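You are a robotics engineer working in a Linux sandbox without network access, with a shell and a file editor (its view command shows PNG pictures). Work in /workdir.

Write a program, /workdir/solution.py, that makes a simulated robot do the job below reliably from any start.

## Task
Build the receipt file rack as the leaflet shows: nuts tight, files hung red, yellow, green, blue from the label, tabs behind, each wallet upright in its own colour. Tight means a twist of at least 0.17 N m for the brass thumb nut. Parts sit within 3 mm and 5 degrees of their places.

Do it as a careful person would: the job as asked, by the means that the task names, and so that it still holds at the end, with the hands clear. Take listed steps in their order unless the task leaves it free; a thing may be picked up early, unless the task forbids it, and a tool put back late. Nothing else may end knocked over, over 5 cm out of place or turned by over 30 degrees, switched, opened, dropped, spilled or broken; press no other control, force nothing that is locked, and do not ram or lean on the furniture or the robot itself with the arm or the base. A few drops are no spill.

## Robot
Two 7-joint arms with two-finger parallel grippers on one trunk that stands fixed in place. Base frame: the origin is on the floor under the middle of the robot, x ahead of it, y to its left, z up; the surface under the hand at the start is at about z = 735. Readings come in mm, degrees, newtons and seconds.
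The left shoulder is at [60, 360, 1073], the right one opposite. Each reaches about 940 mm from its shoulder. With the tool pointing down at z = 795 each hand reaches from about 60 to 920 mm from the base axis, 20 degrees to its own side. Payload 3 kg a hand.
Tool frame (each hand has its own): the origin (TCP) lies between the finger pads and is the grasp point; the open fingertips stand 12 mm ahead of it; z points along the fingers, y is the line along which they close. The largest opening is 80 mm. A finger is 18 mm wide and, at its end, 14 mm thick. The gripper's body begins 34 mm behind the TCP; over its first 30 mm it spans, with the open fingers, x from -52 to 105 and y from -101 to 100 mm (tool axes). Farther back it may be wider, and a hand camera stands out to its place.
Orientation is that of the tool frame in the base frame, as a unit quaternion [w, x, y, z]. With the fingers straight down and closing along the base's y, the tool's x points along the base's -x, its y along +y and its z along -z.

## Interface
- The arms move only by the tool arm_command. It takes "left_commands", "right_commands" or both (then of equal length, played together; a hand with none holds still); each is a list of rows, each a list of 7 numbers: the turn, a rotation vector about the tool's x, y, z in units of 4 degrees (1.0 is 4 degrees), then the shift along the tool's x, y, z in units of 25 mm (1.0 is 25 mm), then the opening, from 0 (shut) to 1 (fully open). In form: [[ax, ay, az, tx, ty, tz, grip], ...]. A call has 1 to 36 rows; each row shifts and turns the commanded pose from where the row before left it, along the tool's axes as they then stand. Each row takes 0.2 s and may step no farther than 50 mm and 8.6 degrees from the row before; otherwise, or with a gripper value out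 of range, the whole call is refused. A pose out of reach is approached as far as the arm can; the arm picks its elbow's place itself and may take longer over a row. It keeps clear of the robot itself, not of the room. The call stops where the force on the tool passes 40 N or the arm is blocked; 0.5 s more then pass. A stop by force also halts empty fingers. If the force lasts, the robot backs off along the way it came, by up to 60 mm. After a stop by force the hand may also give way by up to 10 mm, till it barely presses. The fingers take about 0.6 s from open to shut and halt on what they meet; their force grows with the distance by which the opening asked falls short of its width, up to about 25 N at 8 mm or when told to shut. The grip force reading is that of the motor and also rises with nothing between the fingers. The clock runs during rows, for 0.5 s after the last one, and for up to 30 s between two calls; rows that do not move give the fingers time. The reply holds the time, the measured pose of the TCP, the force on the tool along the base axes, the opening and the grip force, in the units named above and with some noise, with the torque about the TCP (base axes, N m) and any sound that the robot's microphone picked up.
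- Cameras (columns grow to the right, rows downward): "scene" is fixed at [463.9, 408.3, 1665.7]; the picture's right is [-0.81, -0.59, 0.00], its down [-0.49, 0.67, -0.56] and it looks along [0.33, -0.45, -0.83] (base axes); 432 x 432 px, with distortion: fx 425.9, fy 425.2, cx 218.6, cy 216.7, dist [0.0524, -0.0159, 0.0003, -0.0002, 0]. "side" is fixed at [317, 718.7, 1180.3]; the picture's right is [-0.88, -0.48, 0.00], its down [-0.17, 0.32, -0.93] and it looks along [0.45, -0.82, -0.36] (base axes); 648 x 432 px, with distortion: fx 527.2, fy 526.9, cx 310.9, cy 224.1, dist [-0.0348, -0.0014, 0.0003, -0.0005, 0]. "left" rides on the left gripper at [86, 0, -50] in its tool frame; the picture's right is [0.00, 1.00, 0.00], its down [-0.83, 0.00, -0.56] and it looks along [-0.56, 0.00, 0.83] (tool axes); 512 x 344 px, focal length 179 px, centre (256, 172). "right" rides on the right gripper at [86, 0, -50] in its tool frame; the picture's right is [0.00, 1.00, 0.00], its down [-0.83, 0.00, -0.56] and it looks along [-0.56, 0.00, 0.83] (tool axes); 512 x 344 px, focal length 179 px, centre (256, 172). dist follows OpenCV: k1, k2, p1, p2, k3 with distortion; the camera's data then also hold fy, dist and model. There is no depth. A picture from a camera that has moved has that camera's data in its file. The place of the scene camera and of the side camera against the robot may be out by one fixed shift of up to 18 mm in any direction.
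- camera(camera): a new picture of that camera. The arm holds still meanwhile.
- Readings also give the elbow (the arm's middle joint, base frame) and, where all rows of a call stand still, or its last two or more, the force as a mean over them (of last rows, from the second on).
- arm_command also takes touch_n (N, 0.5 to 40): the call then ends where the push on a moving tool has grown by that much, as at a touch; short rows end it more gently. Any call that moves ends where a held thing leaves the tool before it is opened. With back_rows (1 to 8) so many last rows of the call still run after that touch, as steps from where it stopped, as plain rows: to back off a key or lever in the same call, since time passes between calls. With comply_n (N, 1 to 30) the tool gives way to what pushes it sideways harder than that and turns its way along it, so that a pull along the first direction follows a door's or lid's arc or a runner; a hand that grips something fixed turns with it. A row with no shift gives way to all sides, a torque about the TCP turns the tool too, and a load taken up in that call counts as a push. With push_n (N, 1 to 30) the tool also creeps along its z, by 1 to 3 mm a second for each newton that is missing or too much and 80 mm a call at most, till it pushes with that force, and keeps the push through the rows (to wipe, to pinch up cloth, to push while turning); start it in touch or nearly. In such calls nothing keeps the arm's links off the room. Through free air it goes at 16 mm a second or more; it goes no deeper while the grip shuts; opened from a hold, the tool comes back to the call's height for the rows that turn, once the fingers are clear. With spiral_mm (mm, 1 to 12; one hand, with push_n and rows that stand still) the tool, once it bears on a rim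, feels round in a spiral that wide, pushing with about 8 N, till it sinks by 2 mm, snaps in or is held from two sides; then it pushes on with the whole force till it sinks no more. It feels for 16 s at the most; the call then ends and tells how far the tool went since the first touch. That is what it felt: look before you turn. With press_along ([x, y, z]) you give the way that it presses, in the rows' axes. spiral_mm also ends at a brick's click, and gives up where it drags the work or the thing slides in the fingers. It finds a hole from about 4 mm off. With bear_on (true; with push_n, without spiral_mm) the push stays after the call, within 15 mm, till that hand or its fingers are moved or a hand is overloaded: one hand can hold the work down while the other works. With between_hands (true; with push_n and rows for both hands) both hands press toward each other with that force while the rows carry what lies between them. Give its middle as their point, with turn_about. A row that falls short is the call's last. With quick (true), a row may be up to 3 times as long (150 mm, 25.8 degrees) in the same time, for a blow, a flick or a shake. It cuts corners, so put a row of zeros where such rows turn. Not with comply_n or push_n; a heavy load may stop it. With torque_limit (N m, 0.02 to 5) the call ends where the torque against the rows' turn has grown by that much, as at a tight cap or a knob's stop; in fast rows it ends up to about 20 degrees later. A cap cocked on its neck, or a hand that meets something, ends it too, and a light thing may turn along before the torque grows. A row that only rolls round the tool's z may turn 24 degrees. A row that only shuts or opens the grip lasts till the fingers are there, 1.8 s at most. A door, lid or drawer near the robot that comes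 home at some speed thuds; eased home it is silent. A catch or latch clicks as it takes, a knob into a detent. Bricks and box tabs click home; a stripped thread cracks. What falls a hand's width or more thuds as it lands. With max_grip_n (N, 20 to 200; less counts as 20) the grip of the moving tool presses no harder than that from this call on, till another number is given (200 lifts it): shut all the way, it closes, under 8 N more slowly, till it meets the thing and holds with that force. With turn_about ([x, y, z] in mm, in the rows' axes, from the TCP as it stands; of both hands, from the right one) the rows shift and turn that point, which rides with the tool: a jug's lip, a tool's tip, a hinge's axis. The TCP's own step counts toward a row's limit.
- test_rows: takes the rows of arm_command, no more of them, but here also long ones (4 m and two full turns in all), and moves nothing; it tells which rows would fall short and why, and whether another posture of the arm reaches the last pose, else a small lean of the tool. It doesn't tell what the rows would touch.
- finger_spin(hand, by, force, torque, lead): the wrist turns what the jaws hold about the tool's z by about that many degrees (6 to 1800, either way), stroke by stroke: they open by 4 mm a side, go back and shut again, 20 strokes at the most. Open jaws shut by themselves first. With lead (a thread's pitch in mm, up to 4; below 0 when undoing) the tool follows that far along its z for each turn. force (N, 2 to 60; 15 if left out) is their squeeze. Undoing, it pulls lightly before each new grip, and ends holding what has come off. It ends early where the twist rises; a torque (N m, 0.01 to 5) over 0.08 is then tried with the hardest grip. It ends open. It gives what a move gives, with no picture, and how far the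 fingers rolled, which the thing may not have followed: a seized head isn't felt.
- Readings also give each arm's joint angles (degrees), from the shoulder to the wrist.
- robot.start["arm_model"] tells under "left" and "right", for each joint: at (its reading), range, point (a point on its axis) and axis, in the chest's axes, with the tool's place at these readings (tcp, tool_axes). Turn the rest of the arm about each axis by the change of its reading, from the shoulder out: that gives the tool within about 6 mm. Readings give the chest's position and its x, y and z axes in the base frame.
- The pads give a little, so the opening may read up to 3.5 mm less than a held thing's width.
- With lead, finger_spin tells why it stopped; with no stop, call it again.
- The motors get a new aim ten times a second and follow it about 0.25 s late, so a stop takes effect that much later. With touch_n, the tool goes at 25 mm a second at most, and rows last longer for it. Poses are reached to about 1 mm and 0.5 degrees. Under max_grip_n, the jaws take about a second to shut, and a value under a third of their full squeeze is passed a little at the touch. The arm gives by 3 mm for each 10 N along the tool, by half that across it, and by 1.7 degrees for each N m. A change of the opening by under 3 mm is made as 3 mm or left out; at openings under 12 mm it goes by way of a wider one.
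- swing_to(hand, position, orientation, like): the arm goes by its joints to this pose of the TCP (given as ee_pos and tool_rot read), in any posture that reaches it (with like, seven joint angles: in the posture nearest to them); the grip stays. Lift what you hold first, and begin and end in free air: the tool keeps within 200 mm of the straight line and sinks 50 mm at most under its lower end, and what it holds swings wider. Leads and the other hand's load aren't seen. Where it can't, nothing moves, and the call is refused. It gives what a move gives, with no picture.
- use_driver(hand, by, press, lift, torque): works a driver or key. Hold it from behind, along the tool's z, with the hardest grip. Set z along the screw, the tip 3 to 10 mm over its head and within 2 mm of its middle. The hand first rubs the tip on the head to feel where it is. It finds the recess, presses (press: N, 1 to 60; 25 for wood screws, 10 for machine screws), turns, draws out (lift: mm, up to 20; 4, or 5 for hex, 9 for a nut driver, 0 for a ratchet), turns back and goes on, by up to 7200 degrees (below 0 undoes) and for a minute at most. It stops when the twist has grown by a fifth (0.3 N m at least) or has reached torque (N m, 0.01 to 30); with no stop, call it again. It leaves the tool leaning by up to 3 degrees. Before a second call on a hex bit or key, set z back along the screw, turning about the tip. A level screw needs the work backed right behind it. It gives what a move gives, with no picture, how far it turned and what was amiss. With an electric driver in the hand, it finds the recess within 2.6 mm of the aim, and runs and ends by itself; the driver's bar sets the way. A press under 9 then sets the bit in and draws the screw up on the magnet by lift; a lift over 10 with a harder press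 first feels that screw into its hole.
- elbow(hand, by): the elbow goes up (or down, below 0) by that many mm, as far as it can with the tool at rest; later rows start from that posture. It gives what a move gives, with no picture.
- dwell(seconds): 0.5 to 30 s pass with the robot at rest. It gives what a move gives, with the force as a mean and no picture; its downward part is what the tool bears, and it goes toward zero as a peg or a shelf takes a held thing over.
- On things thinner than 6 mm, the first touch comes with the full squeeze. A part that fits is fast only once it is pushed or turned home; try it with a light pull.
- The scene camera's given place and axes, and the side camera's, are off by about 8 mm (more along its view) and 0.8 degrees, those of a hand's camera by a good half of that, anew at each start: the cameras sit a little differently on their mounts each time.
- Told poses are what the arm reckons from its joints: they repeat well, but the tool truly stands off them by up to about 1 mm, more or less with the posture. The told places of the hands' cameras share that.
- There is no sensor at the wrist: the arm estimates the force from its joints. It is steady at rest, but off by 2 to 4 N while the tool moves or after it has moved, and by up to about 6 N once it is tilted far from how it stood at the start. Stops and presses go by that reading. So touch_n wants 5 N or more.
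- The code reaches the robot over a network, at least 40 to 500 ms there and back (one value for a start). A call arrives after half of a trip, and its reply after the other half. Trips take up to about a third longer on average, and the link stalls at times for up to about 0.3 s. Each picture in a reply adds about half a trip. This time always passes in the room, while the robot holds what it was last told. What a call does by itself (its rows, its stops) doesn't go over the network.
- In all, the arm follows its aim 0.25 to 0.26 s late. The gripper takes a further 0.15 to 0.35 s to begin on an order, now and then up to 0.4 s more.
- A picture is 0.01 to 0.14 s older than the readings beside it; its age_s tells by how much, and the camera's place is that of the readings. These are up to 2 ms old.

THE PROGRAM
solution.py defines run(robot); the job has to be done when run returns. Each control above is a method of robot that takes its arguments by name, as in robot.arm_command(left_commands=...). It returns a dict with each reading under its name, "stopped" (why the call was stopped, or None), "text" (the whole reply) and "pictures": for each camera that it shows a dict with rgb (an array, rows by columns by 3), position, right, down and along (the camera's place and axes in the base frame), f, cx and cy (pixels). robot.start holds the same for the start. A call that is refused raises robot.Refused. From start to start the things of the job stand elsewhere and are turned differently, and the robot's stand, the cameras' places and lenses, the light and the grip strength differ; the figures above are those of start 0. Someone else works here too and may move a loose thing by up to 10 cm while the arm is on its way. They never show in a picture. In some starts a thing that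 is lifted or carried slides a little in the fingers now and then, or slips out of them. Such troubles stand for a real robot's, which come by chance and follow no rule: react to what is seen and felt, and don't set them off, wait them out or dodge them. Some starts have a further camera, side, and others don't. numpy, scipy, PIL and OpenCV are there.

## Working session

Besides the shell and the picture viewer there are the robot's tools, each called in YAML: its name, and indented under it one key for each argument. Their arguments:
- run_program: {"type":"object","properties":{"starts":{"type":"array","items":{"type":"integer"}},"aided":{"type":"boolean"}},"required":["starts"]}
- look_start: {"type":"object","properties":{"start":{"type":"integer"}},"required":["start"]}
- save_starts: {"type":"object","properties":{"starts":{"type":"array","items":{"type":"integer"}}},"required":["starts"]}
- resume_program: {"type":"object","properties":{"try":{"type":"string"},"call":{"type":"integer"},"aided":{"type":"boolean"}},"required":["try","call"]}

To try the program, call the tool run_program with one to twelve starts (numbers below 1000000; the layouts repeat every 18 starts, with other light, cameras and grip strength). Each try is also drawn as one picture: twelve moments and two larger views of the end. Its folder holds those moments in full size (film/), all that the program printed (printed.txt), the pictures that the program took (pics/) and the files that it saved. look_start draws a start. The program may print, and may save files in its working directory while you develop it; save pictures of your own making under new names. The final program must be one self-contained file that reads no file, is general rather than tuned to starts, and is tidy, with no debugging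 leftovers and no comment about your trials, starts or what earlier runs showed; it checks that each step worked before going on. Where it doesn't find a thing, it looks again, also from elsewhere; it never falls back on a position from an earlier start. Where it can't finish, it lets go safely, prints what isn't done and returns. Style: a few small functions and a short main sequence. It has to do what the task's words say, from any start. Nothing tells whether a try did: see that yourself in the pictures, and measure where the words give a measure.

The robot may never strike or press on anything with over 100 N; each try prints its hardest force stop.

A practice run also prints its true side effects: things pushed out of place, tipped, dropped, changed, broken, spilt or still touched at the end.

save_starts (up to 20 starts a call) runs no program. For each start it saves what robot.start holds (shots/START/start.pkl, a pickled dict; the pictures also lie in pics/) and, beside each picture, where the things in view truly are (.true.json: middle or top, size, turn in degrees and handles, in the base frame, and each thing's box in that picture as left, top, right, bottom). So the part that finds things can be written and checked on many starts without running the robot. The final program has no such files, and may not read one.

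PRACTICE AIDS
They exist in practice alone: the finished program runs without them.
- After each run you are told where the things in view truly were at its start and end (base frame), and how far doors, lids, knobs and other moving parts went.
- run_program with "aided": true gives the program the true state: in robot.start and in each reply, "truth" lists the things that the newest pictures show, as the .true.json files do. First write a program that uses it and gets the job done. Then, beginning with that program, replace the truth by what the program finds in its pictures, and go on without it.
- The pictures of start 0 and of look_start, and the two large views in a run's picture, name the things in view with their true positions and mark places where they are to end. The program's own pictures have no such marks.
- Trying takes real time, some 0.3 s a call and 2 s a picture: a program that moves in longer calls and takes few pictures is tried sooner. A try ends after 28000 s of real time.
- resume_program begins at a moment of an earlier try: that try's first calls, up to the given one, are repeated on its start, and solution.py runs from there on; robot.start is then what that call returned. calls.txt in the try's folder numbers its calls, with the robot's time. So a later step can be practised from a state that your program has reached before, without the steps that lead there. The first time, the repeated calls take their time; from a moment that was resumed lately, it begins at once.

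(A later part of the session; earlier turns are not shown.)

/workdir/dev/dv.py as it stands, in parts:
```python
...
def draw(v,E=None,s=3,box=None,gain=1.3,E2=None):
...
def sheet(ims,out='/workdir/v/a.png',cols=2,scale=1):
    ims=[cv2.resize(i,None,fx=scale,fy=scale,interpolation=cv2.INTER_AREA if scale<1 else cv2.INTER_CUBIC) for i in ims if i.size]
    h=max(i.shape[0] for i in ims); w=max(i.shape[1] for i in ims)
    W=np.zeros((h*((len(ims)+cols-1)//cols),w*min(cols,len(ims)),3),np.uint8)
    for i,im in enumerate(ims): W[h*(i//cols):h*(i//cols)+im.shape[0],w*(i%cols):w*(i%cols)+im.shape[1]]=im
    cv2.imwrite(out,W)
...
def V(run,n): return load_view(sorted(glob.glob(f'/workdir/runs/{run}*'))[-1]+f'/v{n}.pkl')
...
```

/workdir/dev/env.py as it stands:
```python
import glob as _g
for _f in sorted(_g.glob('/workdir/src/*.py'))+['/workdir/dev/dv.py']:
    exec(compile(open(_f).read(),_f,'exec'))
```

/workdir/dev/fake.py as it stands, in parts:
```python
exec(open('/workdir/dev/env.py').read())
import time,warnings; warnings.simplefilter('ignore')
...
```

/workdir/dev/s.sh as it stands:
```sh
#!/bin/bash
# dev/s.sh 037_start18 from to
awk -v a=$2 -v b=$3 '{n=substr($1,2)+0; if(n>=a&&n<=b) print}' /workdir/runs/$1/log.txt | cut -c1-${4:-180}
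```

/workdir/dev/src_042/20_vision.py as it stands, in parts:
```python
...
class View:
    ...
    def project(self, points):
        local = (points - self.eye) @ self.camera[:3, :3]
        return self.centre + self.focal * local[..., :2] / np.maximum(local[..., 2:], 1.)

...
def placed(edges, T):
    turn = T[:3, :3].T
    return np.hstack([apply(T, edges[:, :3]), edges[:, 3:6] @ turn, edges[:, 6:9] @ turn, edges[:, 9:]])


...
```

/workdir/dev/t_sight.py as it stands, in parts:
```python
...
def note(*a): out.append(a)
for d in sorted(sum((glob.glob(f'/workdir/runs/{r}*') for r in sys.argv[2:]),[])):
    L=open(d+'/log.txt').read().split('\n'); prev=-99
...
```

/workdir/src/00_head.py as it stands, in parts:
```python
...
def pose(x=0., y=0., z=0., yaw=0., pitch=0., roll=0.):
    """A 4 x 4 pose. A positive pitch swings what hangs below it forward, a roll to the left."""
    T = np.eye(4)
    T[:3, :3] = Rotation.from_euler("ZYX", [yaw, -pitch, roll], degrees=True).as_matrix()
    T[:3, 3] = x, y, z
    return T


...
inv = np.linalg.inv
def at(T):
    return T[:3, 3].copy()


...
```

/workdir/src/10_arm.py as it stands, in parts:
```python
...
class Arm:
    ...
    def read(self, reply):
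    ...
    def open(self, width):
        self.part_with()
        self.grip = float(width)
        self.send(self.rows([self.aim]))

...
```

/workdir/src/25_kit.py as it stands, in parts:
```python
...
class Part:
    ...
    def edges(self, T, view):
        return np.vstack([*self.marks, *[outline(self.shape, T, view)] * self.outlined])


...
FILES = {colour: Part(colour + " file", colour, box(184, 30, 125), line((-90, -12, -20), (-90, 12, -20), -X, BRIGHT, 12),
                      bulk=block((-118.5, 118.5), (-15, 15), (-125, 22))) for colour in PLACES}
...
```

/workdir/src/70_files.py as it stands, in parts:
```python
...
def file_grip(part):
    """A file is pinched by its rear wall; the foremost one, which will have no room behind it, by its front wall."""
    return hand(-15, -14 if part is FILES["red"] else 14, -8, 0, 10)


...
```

```bash
cd /workdir; for d in runs/05[0-3]*; do echo "## $d"; grep -v "l 1  at" $d/log.txt | cut -c1-150 | head -30; done
```

```text
## runs/050_start64
[373]   l 7  at [690.2  119.2  937.54] err [ 0.1  -0.92  0.87] [-0.2 -0.3 -0.2] f [-0.9  3.   0.1] t [-0.41 -0.08  0.01] w 21.3 
[375]   l 4 touch_n=5 at [690.6  121.4  932.14] err [0.51 1.25 2.4 ] [-0.1  0.3  0.2] f [-0.4  1.3  1.2] t [-0.18  0.05  0.18] w 21.3 row 4 (left hand
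[378]   l 17 push_n=6 at [690.7  121.2  932.04] err [ 0.64  1.06 -0.1 ] [ 0.2 -0.1  0.1] f [ 1.3 -0.1  5.3] t [0.01 0.01 0.22] w 21.3 
[378] MODE 0 nut on [  0.64   1.07 162.56] 0.96
[382]   l 3 touch_n=5 at [696.1  120.6  932.04] err [ 0.06  0.46 -1.99] [ 0.1 -0.1 -0. ] f [0.  1.4 4.1] t [-0.15  0.07  0.18] w 21.3 
[382] SIDE [1. 0. 0.] False [ 6.04  0.43 -1.97]
[384]   l 4 touch_n=5 at [684.6  120.7  932.04] err [ 0.52  0.5  -1.95] [ 0.2 -0.3  0.1] f [2.3 2.  5.1] t [ 0.19  0.25 -0.2 ] w 21.3 
[384] SIDE [-1. -0. -0.] False [-5.46  0.53 -1.97]
[386]   l 3 touch_n=5 at [690.   126.4  932.04] err [-0.1   0.19 -1.95] [ 0.1 -0.2  0. ] f [-0.4  1.   4.9] t [-0.16 -0.11  0.14] w 21.3 
[386] SIDE [0. 1. 0.] False [-0.06  6.23 -1.97]
[388]   l 4 touch_n=5 at [690.2  114.7  932.04] err [ 0.18  0.56 -1.98] [ 0.1 -0.2  0. ] f [1.  1.9 4.7] t [0.01 0.19 0.13] w 21.3 
[388] SIDE [-0. -1. -0.] False [ 0.14 -5.47 -1.97]
[394]   r 1  at [ 480.   -349.98 1039.86] err [0.  0.1 0.1] [-0. -0. -0.] f [-0.4  1.7  0.4] t [-0.17 -0.26 -0.01] w 29.7 
[394] == checkpoint end call 394 t 811.9
## runs/051_start64
[373]   l 7  at [689.9  119.9  937.24] err [-0.12 -0.2   0.53] [ 0.1 -0.5 -0.3] f [-0.8  3.2  0.4] t [-0.39 -0.07 -0.01] w 21.3 
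[375]   l 4 touch_n=5 at [690.4  120.2  931.94] err [0.33 0.1  2.31] [-0.2  0.1  0.2] f [-1.2  1.   4.8] t [-0.16  0.04  0.22] w 21.3 
[378]   l 17 push_n=10 at [691.3  119.4  931.84] err [ 1.23 -0.7   2.21] [-0.4  0.2 -0. ] f [0.7 3.  9.6] t [0.04 0.18 0.14] w 21.3 
[378] MODE 1 nut on [  1.22  -0.77 162.36] 0.96
[382]   l 3 touch_n=5 at [695.7  118.8  930.94] err [-0.35 -1.31 -2.89] [-0.2  0.9 -0.1] f [-1.7  2.1  4.2] t [-0.42  0.23  0.16] w 21.3 
[382] SIDE [1. 0. 0.] False [ 5.64 -1.34 -2.87]
[385]   l 3 touch_n=5 at [687.7  120.2  931.54] err [ 3.64  0.06 -2.27] [-0.1  0.   0.1] f [2.1 1.4 1. ] t [-0.04  0.08 -0.01] w 21.3 row 3 (left hand
[385] SIDE [-1. -0. -0.] True [-2.36  0.06 -2.27]
[387]   l 4 touch_n=5 at [690.3  125.9  931.64] err [ 0.23 -0.18 -2.16] [0.  0.5 0. ] f [0.5 1.6 1.4] t [-0.18 -0.03  0.13] w 21.3 
[387] SIDE [0. 1. 0.] False [ 0.24  5.76 -2.17]
[389]   l 3 touch_n=5 at [690.1  114.7  931.44] err [ 0.02  0.58 -2.36] [0.1 0.4 0. ] f [0.3 1.9 0.3] t [-0.15  0.15  0.14] w 21.3 
[389] SIDE [-0. -1. -0.] False [ 0.04 -5.44 -2.37]
[394]   r 1  at [ 479.8  -349.98 1039.86] err [0.  0.1 0. ] [-0. -0. -0.] f [-0.5  1.6  0.7] t [-0.21  0.08  0.11] w 29.7 
[394] == checkpoint end call 394 t 810.8
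## runs/052_start64
[373]   l 7  at [689.7  120.   936.94] err [-0.32 -0.1   0.23] [ 0.2 -0.3 -0.2] f [-1.4  3.2  0.8] t [-0.44 -0.04  0.06] w 21.3 
[374]   l 4 touch_n=5 at [690.9  119.7  931.94] err [ 0.82 -0.43  2.26] [-0.2 -0.3 -0.3] f [-1.4  2.2  4.7] t [-0.33 -0.07  0.16] w 21.3 
[377]   l 4 push_n=6 at [691.2  119.9  931.84] err [ 1.12 -0.23  2.16] [-0.3 -0.4 -0.3] f [-1.6  2.8  6. ] t [-0.38 -0.12  0.08] w 21.3 
[378]   l 17 push_n=6 at [691.6  120.4  931.94] err [1.52 0.27 0.1 ] [-0.1 -0.5 -0.2] f [0.2 0.9 5.7] t [-0.05  0.01  0.08] w 21.3 
[378] MODE 2 nut on [  1.56   0.26 162.46] 0.96
[382]   l 3 touch_n=5 at [695.5  119.9  932.04] err [-0.56 -0.23 -1.89] [ 0.  -0.1 -0.1] f [-1.4  2.2  3.1] t [-0.09 -0.22  0.09] w 21.3 row 3 (left h
[382] SIDE [1. 0. 0.] True [ 5.42 -0.27 -1.87]
[384]   l 3 touch_n=5 at [684.7  119.9  931.84] err [ 0.64 -0.24 -2.11] [-0.  -0.4 -0.1] f [1.9 2.3 4.7] t [0.2  0.08 0.04] w 21.3 
[384] SIDE [-1. -0. -0.] False [-5.38 -0.27 -2.07]
[386]   l 3 touch_n=5 at [690.1  125.4  932.04] err [ 0.03 -0.83 -1.88] [-0.  -0.2 -0.1] f [0.5 1.2 5.6] t [-0.13 -0.04  0.03] w 21.3 
[386] SIDE [0. 1. 0.] False [ 0.02  5.23 -1.87]
[388]   l 4 touch_n=5 at [690.7  114.1  931.94] err [ 0.62 -0.08 -2.  ] [ 0.  -0.3 -0.1] f [0.3 1.7 4.3] t [-0.17 -0.06  0.08] w 21.3 
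[388] SIDE [-0. -1. -0.] False [ 0.62 -6.07 -1.97]
[394]   r 1  at [ 479.8  -349.98 1039.86] err [0.  0.1 0. ] [-0. -0. -0.] f [0.2 0.8 0.2] t [-0.11  0.09 -0.09] w 29.7 
[394] == checkpoint end call 394 t 812.2
## runs/053_start64
[373]   l 7  at [689.7  120.   936.94] err [-0.32 -0.1   0.23] [ 0.2 -0.3 -0.2] f [-1.4  3.2  0.8] t [-0.44 -0.04  0.06] w 21.3 
[374]   l 4 touch_n=5 at [690.6  119.8  931.94] err [ 0.52 -0.33  2.26] [-0.2 -0.3 -0.3] f [-1.3  2.7  4.4] t [-0.3  -0.07  0.09] w 21.3 
[377]   l 17 push_n=3 at [690.5  119.4  932.04] err [ 0.42 -0.73  2.36] [ 0.1 -0.1 -0.5] f [1.4 1.5 2.1] t [0.07 0.13 0.09] w 21.3 
[377] MODE 3 nut on [  0.44  -0.73 162.56] 0.96
[381]   l 3 touch_n=5 at [695.9  119.7  933.44] err [-0.16 -0.43 -0.59] [ 0.1 -0.1 -0.5] f [1.  2.1 0. ] t [-0.13  0.03  0.18] w 21.3 
[381] SIDE [1. 0. 0.] False [ 5.82 -0.47 -0.57]
[383]   l 3 touch_n=5 at [684.5  119.7  933.64] err [ 0.41 -0.5  -0.35] [ 0.1 -0.1 -0.5] f [-0.2  1.5  0. ] t [-0.09  0.11  0.22] w 21.3 
[383] SIDE [-1. -0. -0.] False [-5.58 -0.47 -0.37]
[385]   l 3 touch_n=5 at [690.7  126.   933.64] err [ 0.58 -0.2  -0.36] [ 0.1 -0.1 -0.5] f [ 0.   0.1 -0.2] t [-0.07 -0.09  0.09] w 21.3 
[385] SIDE [0. 1. 0.] False [ 0.62  5.83 -0.37]
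[387]   l 3 touch_n=5 at [690.   114.   933.54] err [-0.03 -0.13 -0.48] [ 0.1 -0.1 -0.5] f [0.7 1.7 0.8] t [-0.02  0.13  0.22] w 21.3 
[387] SIDE [-0. -1. -0.] False [-0.08 -6.17 -0.47]
[392]   r 1  at [ 479.8  -349.98 1039.86] err [0.  0.1 0. ] [-0. -0. -0.] f [-0.2  1.6 -0.4] t [-0.08 -0.09 -0.12] w 29.7 
[392] == checkpoint end call 392 t 809.2
```

```bash
cd /workdir; cat > /tmp/z.py <<'E'
exec(open('/workdir/dev/env.py').read())
ims=[]
for r in sys.argv[2:]:
    d=sorted(glob.glob(f'/workdir/runs/{r}*'))[-1]
    for n in sorted(int(f.split('/v')[-1][:-4]) for f in glob.glob(d+'/v*.pkl')):
        v=V(r,n)
        c=v.project(at(v.tool)).astype(int)
        im=v.rgb[max(0,c[1]-55):c[1]+20,c[0]-40:c[0]+40,::-1]
        im=np.ascontiguousarray(cv2.resize(np.clip(im*1.5,0,255).astype(np.uint8),None,fx=4,fy=4,interpolation=cv2.INTER_CUBIC)[::-1,::-1])
        cv2.putText(im,f'{r} {n} {v.tool[2,3]:.1f}',(5,15),0,.5,(0,255,255),1); ims.append(im)
sheet(ims,cols=int(sys.argv[1]))
E
python3 /tmp/z.py 3 050 051 052 053
```

```text
(no output)
```

View /workdir/v/a.png

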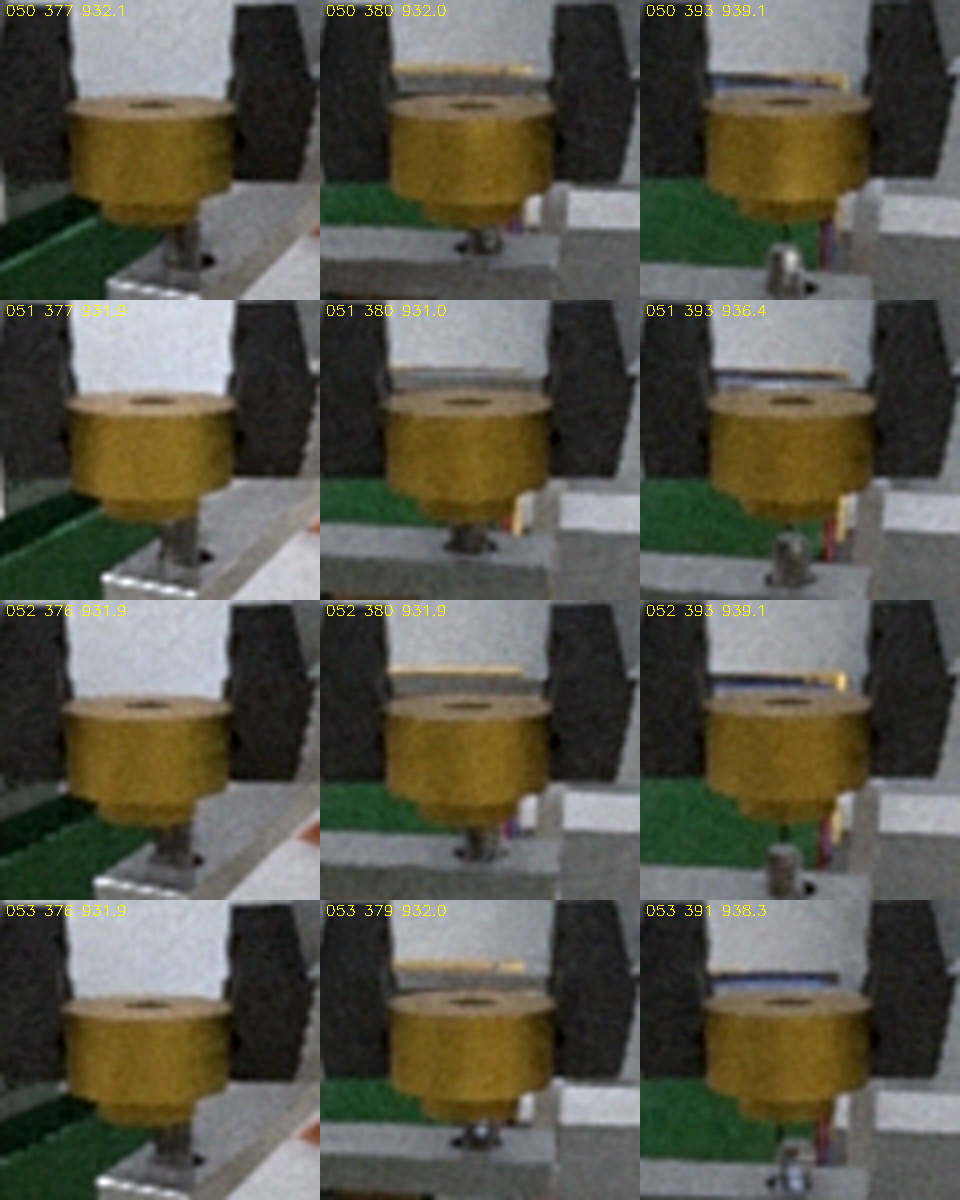

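```bash
cd /workdir; dev/s.sh 049_start64 400 422 260; grep -n "^40[5-9]\|^41" runs/049_start64/elbow.txt | cut -c1-170; grep -h "flips" runs/049*/log.txt | head -30
```

```text
[403] match nut [397, 400, 403, 388, 391, 394] [640.13 220.96 753.07 -76.78   1.33  -1.32] 1.0 1.0 0.81
[403] flips [-359.81 -358.74 -489.09 -488.19]
[403] hunted nut [640.04 220.81 747.82 -61.78   0.95 178.38] 178.12
[405] swing left [-0.4   0.   -0.06] 0.43 [-1.4, -20.2, 2.7, 145.0, 1.0, 54.9, 0.8]
[406] test 15 every row is in reach
[406] transfer left [632.77 219.45 762.19  14.29  38.67  -1.71] [ 604.69   14.6   765.74 -180.    -28.      0.  ] [ -7.71   0.   -14.19] 912.19
[409]   l 12 touch_n=6 at [633.8  219.   761.44] err [ 0.98 -0.45 -0.76] [ 0.1 -0.1  0.1] f [-0.2  2.6  1.6] t [-0.33  0.14  0.07] w 34.1 
[413]   l 15 touch_n=5 at [605.2   14.1  765.64] err [ 0.57 -0.52  7.96] [-0.1 -0.2  0.1] f [0.7 0.6 2.2] t [-0.03  0.23  0.21] w 20.9 row 13 (left hand): TOUCH; the commanded pose now lies on th
[416]    TEXT left hand out of reach, approached as far as the arm can: row 20 (row 20: joint 2, 7 at its end (1 is at the shoulder); short by 5.0 mm and 3.0 degrees)
[416] the near left nut: the left arm cannot reach that far
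[416]   where send:171 <- _logged:1785 <- glide:182 <- move:191 <- park:606 <- use:589 <- survey:1339
[416] REPORT left [ 583.  163. 1031.   86.  -13.   -0.] False
[416] REPORT right [ 480. -350. 1040.    0.    0.   -0.] False
[417] TRUTH [([630.0, 379.0, 751.0], -90.0, 0)]
[419]    TEXT left hand out of reach, approached as far as the arm can: row 2 (row 2: joint 2, 7 at its end (1 is at the shoulder); short by 11.0 mm and 7.0 degrees)
[419] the near left nut: the left arm cannot reach that far
[419]   where send:171 <- _logged:1785 <- glide:182 <- move:191 <- park:606 <- free_hands:1625 <- attempt:1685
[419] REPORT left [ 581.  162. 1032.   86.  -13.   -0.] False
[419] REPORT right [ 480. -350. 1040.    0.    0.   -0.] False
[420] TRUTH [([630.0, 379.0, 751.0], -90.0, 0)]
[422]    TEXT left hand out of reach, approached as far as the arm can: row 2 (row 2: joint 2, 7 at its end (1 is at the shoulder); short by 11.0 mm and 7.0 degrees)
[422] the near left nut: the left arm cannot reach that far
[422]   where send:171 <- _logged:1785 <- glide:182 <- move:191 <- park:606 <- free_hands:1625 <- attempt:1685
[422] REPORT left [ 581.  162. 1032.   86.  -13.   -0.] False
[422] REPORT right [ 480. -350. 1040.    0.    0.   -0.] False
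334:407 l [609. 214. 789.  14.  38.  -2.] elbow [ 308.  493. 1239.] j [ -42.   50.   56.  128. -125.   47.  118.]
335:408 l [612. 215. 789.  14.  39.  -2.] elbow [ 308.  495. 1236.] j [ -43.   51.   56.  128. -126.   48.  119.]
336:409 l [634. 219. 761.  14.  39.  -2.] elbow [ 319.  533. 1171.] j [ -47.   65.   60.  124. -132.   55.  112.]
337:410 l [633. 219. 762.  14.  39.  -2.] elbow [ 319.  533. 1171.] j [ -47.   65.   60.  124. -132.   55.  112.]
338:412 l [ 605.   14.  787. -180.  -28.    0.] elbow [ 372.  423. 1148.] j [ -25.   70.   65.  112. -111.   59.  -84.]
339:413 l [ 605.   14.  766. -180.  -28.    0.] elbow [ 375.  418. 1138.] j [ -24.   72.   63.  110. -113.   58.  -83.]
340:414 l [ 605.   14.  766. -180.  -28.    0.] elbow [ 375.  418. 1138.] j [ -24.   72.   63.  110. -113.   58.  -83.]
341:415 l [ 589.   14.  796. -180.  -28.    0.] elbow [ 367.  424. 1164.] j [ -26.   67.   66.  115. -110.   59.  -82.]
342:416 l [ 583.  163. 1031.   86.  -13.   -0.] elbow [ 316.  562. 1056.] j [ -52.   99.  112.  116.  -81.  102. -209.]
343:418 l [ 582.  162. 1031.   86.  -13.   -0.] elbow [ 316.  562. 1056.] j [ -52.   99.  112.  116.  -81.  102. -209.]
344:419 l [ 581.  162. 1032.   86.  -13.   -0.] elbow [ 316.  562. 1056.] j [ -52.   99.  113.  116.  -81.  103. -209.]
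[453] flips [-426.75 -423.92 -379.42 -381.96]
[481] flips [-478.32 -457.05 -425.52 -425.52]
[546] flips [-402.81 -402.7  -778.37 -777.97]
[570] flips [-859.8  -847.94 -447.02 -439.8 ]
[595] flips [-567.29 -565.5  -777.59 -780.2 ]
[618] flips [-860.79 -850.94 -435.58 -429.14]
[645] flips [-889.18 -877.42 -487.92 -480.24]
[403] flips [-359.81 -358.74 -489.09 -488.19]
[315] flips [-493.63 -491.34 -447.52 -448.53]
[345] flips [-610.67 -589.04 -575.08 -575.07]
[377] flips [-522.43 -501.12 -327.12 -327.1 ]
[371] flips [-524.38 -519.57 -612.79 -612.72]
[403] flips [-504.6  -515.27 -658.27 -667.75]
[433] flips [-527.5  -510.06 -428.53 -427.55]
[590] flips [-1073.74 -1073.28  -744.08  -744.31]
[614] flips [-692.24 -695.13 -844.95 -834.06]
[662] flips [-823.72 -804.64 -715.95 -715.89]
[687] flips [-683.57 -683.56 -851.42 -831.04]
[710] flips [-826.85 -805.22 -701.6  -701.61]
[733] flips [  33.15   33.47 -354.91 -355.23]
[451] flips [-365.   -363.86 -375.69 -376.74]
[482] flips [-405.73 -400.76 -476.86 -472.56]
[582] flips [-469.04 -462.81 -539.08 -539.06]
[605] flips [-578.84 -560.97 -478.31 -478.3 ]
[628] flips [-544.95 -527.28 -453.74 -453.73]
[651] flips [-580.76 -560.02 -448.22 -448.21]
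[674] flips [-510.84 -489.09 -432.29 -432.3 ]
[697] flips [-556.13 -536.69 -443.26 -443.25]
[734] flips [-529.92 -513.57 -465.64 -465.63]
[442] flips [-435.49 -432.81 -404.04 -406.33]
```

```bash
cd /workdir; dev/s.sh 049_start71 415 430 200; dev/s.sh 049_start75 420 436 200; dev/s.sh 049_start75 755 800 200 | grep -v "TEXT\|swing\|elbow"; grep -h "wallet \[\|hang \[\|filed\|^\[[0-9]*\] file " runs/049_start{65,72,75,80}/log.txt
```

```text
[415] swing left [-0.2  -0.2   0.17] 0.23 [0.6, -20.2, 0.8, 144.9, 0.4, 55.1, 1.1]
[419] locate nut 419 [629.33 213.4  758.     0.26] 0.93 0.82
[422] locate nut 422 [618.35 203.38 758.     0.26] 0.0 0.02
[425] locate nut 425 [626.23 204.4  758.     0.32] 0.0 0.09
[428] locate nut 428 [623.18 204.69 758.     0.26] 0.0 0.07
[428] the far right nut: the nut is not in sight
[428]   where seek:633 <- take_nut:1047 <- fetch_nut:1062 <- set_nut:1159 <- attempt:1688
[428] REPORT left [574. 164. 845.   0.  25.  -0.] False
[428] REPORT right [ 480. -350. 1040.    0.    0.    0.] False
[429] TRUTH [([690.0, 69.0, 915.0], 150.0, 0)]
[421] swing left [0.7  0.5  0.48] 0.36 [0.8, -19.9, 0.4, 144.6, 0.6, 55.3, 0.7]
[425] locate nut 425 [628.85 380.32 758.     0.44] 0.99 0.82
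[428] locate nut 428 [617.72 371.68 758.     0.44] 0.0 0.14
[431] locate nut 431 [618.47 374.37 758.     0.46] 0.0 0.07
[434] locate nut 434 [614.96 368.57 758.     0.42] 0.0 0.23
[434] the far right nut: the nut is not in sight
[434]   where seek:633 <- take_nut:1047 <- fetch_nut:1062 <- set_nut:1159 <- attempt:1688
[434] REPORT left [573. 331. 846.   0.  25.   0.] False
[434] REPORT right [ 480. -350. 1040.   -0.   -0.    0.] False
[435] TRUTH [([642.0, 307.0, 751.0], -97.0, 0)]
[755] sight red file 755 [ 1.41  1.71 -0.03 -0.09  1.31  1.24] 0.72
[757]   l 15 touch_n=5 at [704.    30.   987.28] err [-0.49  0.15 -0.49] [-0.3  0.1 -0.1] f [-3. -1.  1.] t [ 0.2  -0.38  0.09] w 1.7 
[758]   l 14 touch_n=5 at [704.7   30.2  916.78] err [ 0.19  0.37 -0.98] [-0.3  0.1 -0.1] f [-1.3 -0.6  0.2] t [ 0.11 -0.15 -0.08] w 1.7 
[760]   l 7 touch_n=5 at [705.2   30.   908.38] err [0.69 0.17 4.58] [-1.1 -0.1 -0.2] f [-0.2  0.8  0.7] t [-0.23 -0.06  0.1 ] w 1.7 row 7 (left hand): TOUCH; the commanded pose now lies on the
[760] hang [-50.41   0.26 149.94 -90.22   1.05   0.13]
[765] file 765 [-53.46   4.9  149.   -92.2    0.93   0.18] 0.96 0.53
[767]   l 4 touch_n=8 at [691.3   13.4  913.98] err [-0.09  0.11 -0.08] [ 0.1 -0.1 -0.1] f [-3.3 -0.5 -0.9] t [ 0.04 -0.27  0.04] w 80.0 
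[771] file 771 [-49.99   3.93 149.   -89.85   0.81   0.21] 0.96 0.49
[772] == checkpoint 18 call 772 t 1419.9
[778] locate green wallet 778 [ 809.05 -229.9   880.      0.09] 0.96 0.82
[781]   r 8 touch_n=6 at [ 743.99 -229.06  867.74] err [-0.08  0.95 -0.25] [0.1 0.4 0.3] f [-2.5  1.8 -0.3] t [-0.18 -0.22  0.05] w 28.4 
[788] sight green wallet 788 [ 0.37  0.36  1.49 -0.01  0.86  0.1 ] 0.78
[790]   r 7 touch_n=5 at [ 788.09  -53.26 1033.24] err [ 0.33  0.43 -0.29] [0.3 0.3 0.2] f [ 0.5  1.5 -1.6] t [-0.21  0.16  0.02] w 10.7 
[791]   r 7 touch_n=5 at [787.79 -52.76 999.64] err [-0.02  0.92  0.17] [0.3 0.3 0.2] f [-1.9  1.3 -1.6] t [-0.06 -0.16  0.01] w 10.7 
[792]   r 7 touch_n=5 at [787.59 -52.76 964.94] err [-0.17  0.97 -0.56] [0.2 0.3 0.2] f [-1.4  0.5 -0.3] t [-0.26 -0.03  0.03] w 10.7 
[793]   r 7 touch_n=5 at [788.19 -53.06 930.94] err [ 0.37  0.71 -0.58] [0.2 0.3 0.2] f [-1.6  2.4 -1.9] t [-0.31  0.04 -0.04] w 10.7 
[795] wallet [ 0.09  0.32 13.83 -0.3  -0.17 -0.35]
[698] hang [-45.14  -0.36 148.54 -89.98  -0.06   0.25]
[703] file 703 [-44.48  -0.54 149.   -90.4    0.02   0.22] 0.95 0.74
[709] file 709 [ 51.64  -1.21 148.99 -90.04   0.01   0.11] 0.95 0.76
[731] hang [-45.01  -0.55 148.22 -89.81  -0.01   0.25]
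[736] file 736 [-42.9    0.02 149.01 -89.95  -0.01   0.15] 0.95 0.63
[743] file 743 [ 18.    -1.59 149.   -89.97  -0.01   0.12] 0.95 0.67
[767] hang [-45.25   0.65 147.63 -90.15   0.02   0.05]
[772] file 772 [-43.3    0.65 149.   -89.71   0.08   0.2 ] 0.95 0.71
[778] file 778 [-16.98   0.57 149.01 -90.03   0.07   0.19] 0.95 0.74
[800] hang [-50.72  -0.18 149.21 -90.16   0.04  -0.01]
[805] file 805 [-52.01   0.3  149.01 -90.01  -0.03   0.18] 0.95 0.67
[829] wallet [-0.28  0.27 14.33 -0.19 -0.23 -0.26]
[835] filed 835 1.0
[857] wallet [-0.14  0.61 13.79  0.1   0.2  -0.13]
[863] filed 863 1.0
[888] wallet [ 0.03 -0.15 35.51 -0.02  0.13  0.25]
[894] filed 894 0.96
[916] wallet [-0.05  0.   14.73  0.21  0.24  0.06]
[922] filed 922 1.0
[671] hang [-44.11  -0.24 146.86 -90.     0.27  -0.19]
[676] file 676 [-41.99   0.29 149.   -90.35   0.27   0.18] 0.92 0.65
[682] file 682 [ 52.25  -0.32 149.   -90.33   0.05   0.11] 0.95 0.63
[704] hang [-43.88  -0.09 147.2  -90.08   0.27  -0.  ]
[709] file 709 [-42.88  -0.6  149.   -90.26  -0.07   0.18] 0.93 0.56
[715] file 715 [ 18.01   0.5  148.99 -90.31   0.05   0.04] 0.94 0.61
[737] hang [-44.84  -0.23 146.74 -90.02   0.21  -0.24]
[742] file 742 [-42.44   0.06 149.01 -90.05   0.27   0.25] 0.94 0.67
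[748] file 748 [-16.65  -0.45 148.99 -90.22   0.     0.28] 0.94 0.75
[770] hang [-50.76  -0.84 149.19 -90.06  -0.14  -0.01]
[775] file 775 [-50.9   -1.48 149.   -90.06  -0.03   0.14] 0.95 0.58
[799] wallet [ 0.38 -0.28 12.67  0.29 -0.02 -0.01]
[805] filed 805 1.0
[826] wallet [ 0.51  0.43 14.15  0.13 -0.07  0.05]
[831] filed 831 1.0
[855] wallet [-0.01  0.21 34.4  -0.1   0.09 -0.04]
[861] filed 861 1.0
[883] wallet [ 0.09  0.17 13.66 -0.13  0.16  0.06]
[888] filed 888 1.0
[661] hang [-44.72   0.31 148.89 -89.73  -0.28  -0.23]
[666] file 666 [-45.17   1.01 148.99 -89.68   0.06   0.18] 0.95 0.73
[672] file 672 [ 50.16  -0.63 148.99 -90.04  -0.04   0.08] 0.95 0.73
[694] hang [-45.16   0.02 151.1  -90.09  -0.     0.19]
[699] file 699 [-46.13  -0.43 149.01 -90.14  -0.17   0.35] 0.95 0.66
[705] file 705 [ 16.22  -1.14 149.   -90.6   -0.01   0.08] 0.94 0.58
[727] hang [-44.71   0.45 150.7  -89.89  -0.18   0.13]
[732] file 732 [-46.77  -0.95 149.01 -90.07  -0.03   0.23] 0.95 0.74
[738] file 738 [-17.77  -1.32 149.01 -90.3    0.1    0.3 ] 0.95 0.73
[760] hang [-50.41   0.26 149.94 -90.22   1.05   0.13]
[765] file 765 [-53.46   4.9  149.   -92.2    0.93   0.18] 0.96 0.53
[771] file 771 [-49.99   3.93 149.   -89.85   0.81   0.21] 0.96 0.49
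[795] wallet [ 0.09  0.32 13.83 -0.3  -0.17 -0.35]
[801] filed 801 1.0
[839] match red wallet [833, 836, 839] [708.63 -19.98 862.23  89.32   1.03   1.33] 0.54 0.29 0.48
[844] filed 844 1.0
[869] wallet [-0.33 -0.38 35.48 -0.15 -0.01 -0.02]
[875] filed 875 1.0
[897] wallet [ 0.36 -0.26 13.64 -0.19  0.17  0.2 ]
[903] filed 903 1.0
[610] hang [-44.23  -0.67 148.17 -90.07  -0.23  -0.07]
[615] file 615 [-44.74   1.13 149.   -90.26   0.25   0.28] 0.95 0.72
[621] file 621 [ 52.07   0.37 149.   -89.91   0.02   0.08] 0.95 0.62
[643] hang [-44.62  -0.07 148.85 -89.82  -0.12   0.03]
[648] file 648 [-44.68   0.34 149.   -90.47   0.02   0.21] 0.94 0.64
[654] file 654 [ 17.72  -0.56 149.01 -89.92   0.08   0.14] 0.94 0.68
[676] hang [-43.85  -0.39 148.39 -89.91  -0.21  -0.21]
[681] file 681 [-43.94  -0.42 149.01 -89.79  -0.05   0.16] 0.94 0.65
[687] file 687 [-16.34  -0.5  149.01 -89.94   0.17   0.17] 0.95 0.72
[709] hang [-49.87  -0.46 149.32 -90.03  -0.13   0.17]
[714] file 714 [-49.93  -0.77 149.   -90.    -0.02   0.13] 0.94 0.59
[739] wallet [-0.25 -0.06 14.07 -0.16  0.07  0.21]
[745] filed 745 1.0
[768] wallet [-0.28 -0.13 12.47 -0.57  0.13 -0.2 ]
[774] filed 774 1.0
[801] wallet [-0.06 -0.19 36.04 -0.05  0.   -0.07]
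[807] filed 807 1.0
[831] wallet [ 0.33 -0.21 15.08  0.17  0.13 -0.25]
[837] filed 837 1.0
```

```bash
cd /workdir; dev/s.sh 049_start75 739 756 200 | grep -v "TEXT\|swing\|elbow"; grep -h "sight .* file" runs/049*/log.txt; cat > /tmp/z.py <<'E'
exec(open('/workdir/dev/env.py').read())
v=V('049_start75',755); part=FILES['red']; T=v.tool@inv(file_grip(part))
T2=T@pose(1.41,1.71,-.03,-.09,1.31,1.24)
a=draw(v,placed(part.edges(T,v),T),s=2,E2=placed(part.edges(T2,v),T2))
b=draw(V('049_start75',765),s=2)
sheet([a,b],cols=1)
E
python3 /tmp/z.py
```

```text
[739] == checkpoint 17 call 739 t 1376.3
[742] base 742 [771.38  13.04 766.02  -0.19] 1.0
[746] locate red file 746 [794.35 288.38 869.    -0.12] 0.88 0.81
[749]   l 9 touch_n=6 at [778.6  274.5  860.08] err [-0.72  0.06 -0.95] [ 0.2 -0.2 -0.1] f [-2.2  0.2 -0.7] t [-0.04 -0.21 -0.14] w 13.0 
[755] sight red file 755 [ 1.41  1.71 -0.03 -0.09  1.31  1.24] 0.72
[692] sight blue file 692 [-1.5  -0.33  0.75  0.51  0.04  0.99] 0.78
[726] sight green file 726 [-0.51 -1.29 -1.42  0.02 -0.32  1.14] 0.8
[761] sight yellow file 761 [-1.89 -1.36 -2.07 -0.01 -0.04  0.66] 0.9
[795] sight red file 795 [-1.34  0.65 -0.38 -0.02  0.06  0.52] 0.69
[599] sight blue file 599 [-0.1  -0.94 -1.62  0.14  0.89 -1.26] 0.8
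[633] sight green file 633 [ 0.03 -0.99 -2.62  0.12  0.74 -0.94] 0.76
[666] sight yellow file 666 [-0.42 -1.49 -2.24 -0.21  0.49 -1.21] 0.81
[699] sight red file 699 [-2.14  0.83 -3.01  0.19 -0.54 -1.2 ] 0.68
[584] sight blue file 584 [ 0.03 -0.44 -0.64 -0.   -0.18 -0.13] 0.84
[617] sight green file 617 [ 0.85 -0.7  -0.31  0.07 -0.17 -0.03] 0.85
[650] sight yellow file 650 [ 1.58 -0.67 -0.29  0.13 -0.26  0.07] 0.85
[683] sight red file 683 [ 0.6   2.08 -1.65  0.27 -0.48 -1.31] 0.86
[666] sight blue file 666 [-1.48 -1.44 -1.52  0.04  0.53 -0.19] 0.89
[699] sight green file 699 [-0.11 -1.43 -1.16  0.02  0.22 -0.01] 0.85
[732] sight yellow file 732 [-1.11 -1.78 -2.57 -0.14  0.31 -0.27] 0.87
[765] sight red file 765 [-1.98  0.74 -0.12  0.    0.05 -0.45] 0.8
[656] sight blue file 656 [-0.11 -0.04  0.2  -0.07 -0.1  -0.29] 0.73
[689] sight green file 689 [-0.28  0.02  0.59  0.1  -0.88  1.14] 0.81
[722] sight yellow file 722 [-0.05  0.13  0.34  0.18 -1.14  1.18] 0.86
[755] sight red file 755 [ 1.41  1.71 -0.03 -0.09  1.31  1.24] 0.72
[605] sight blue file 605 [ 0.86  0.34 -0.63  0.1  -0.05 -0.01] 0.83
[638] sight green file 638 [ 0.15  0.47 -0.69  0.32 -0.09  0.09] 0.86
[671] sight yellow file 671 [ 0.1   0.12 -1.14 -0.07 -0.43 -0.05] 0.8
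[704] sight red file 704 [-0.13  0.55  0.14  0.   -0.18 -0.33] 0.85
```

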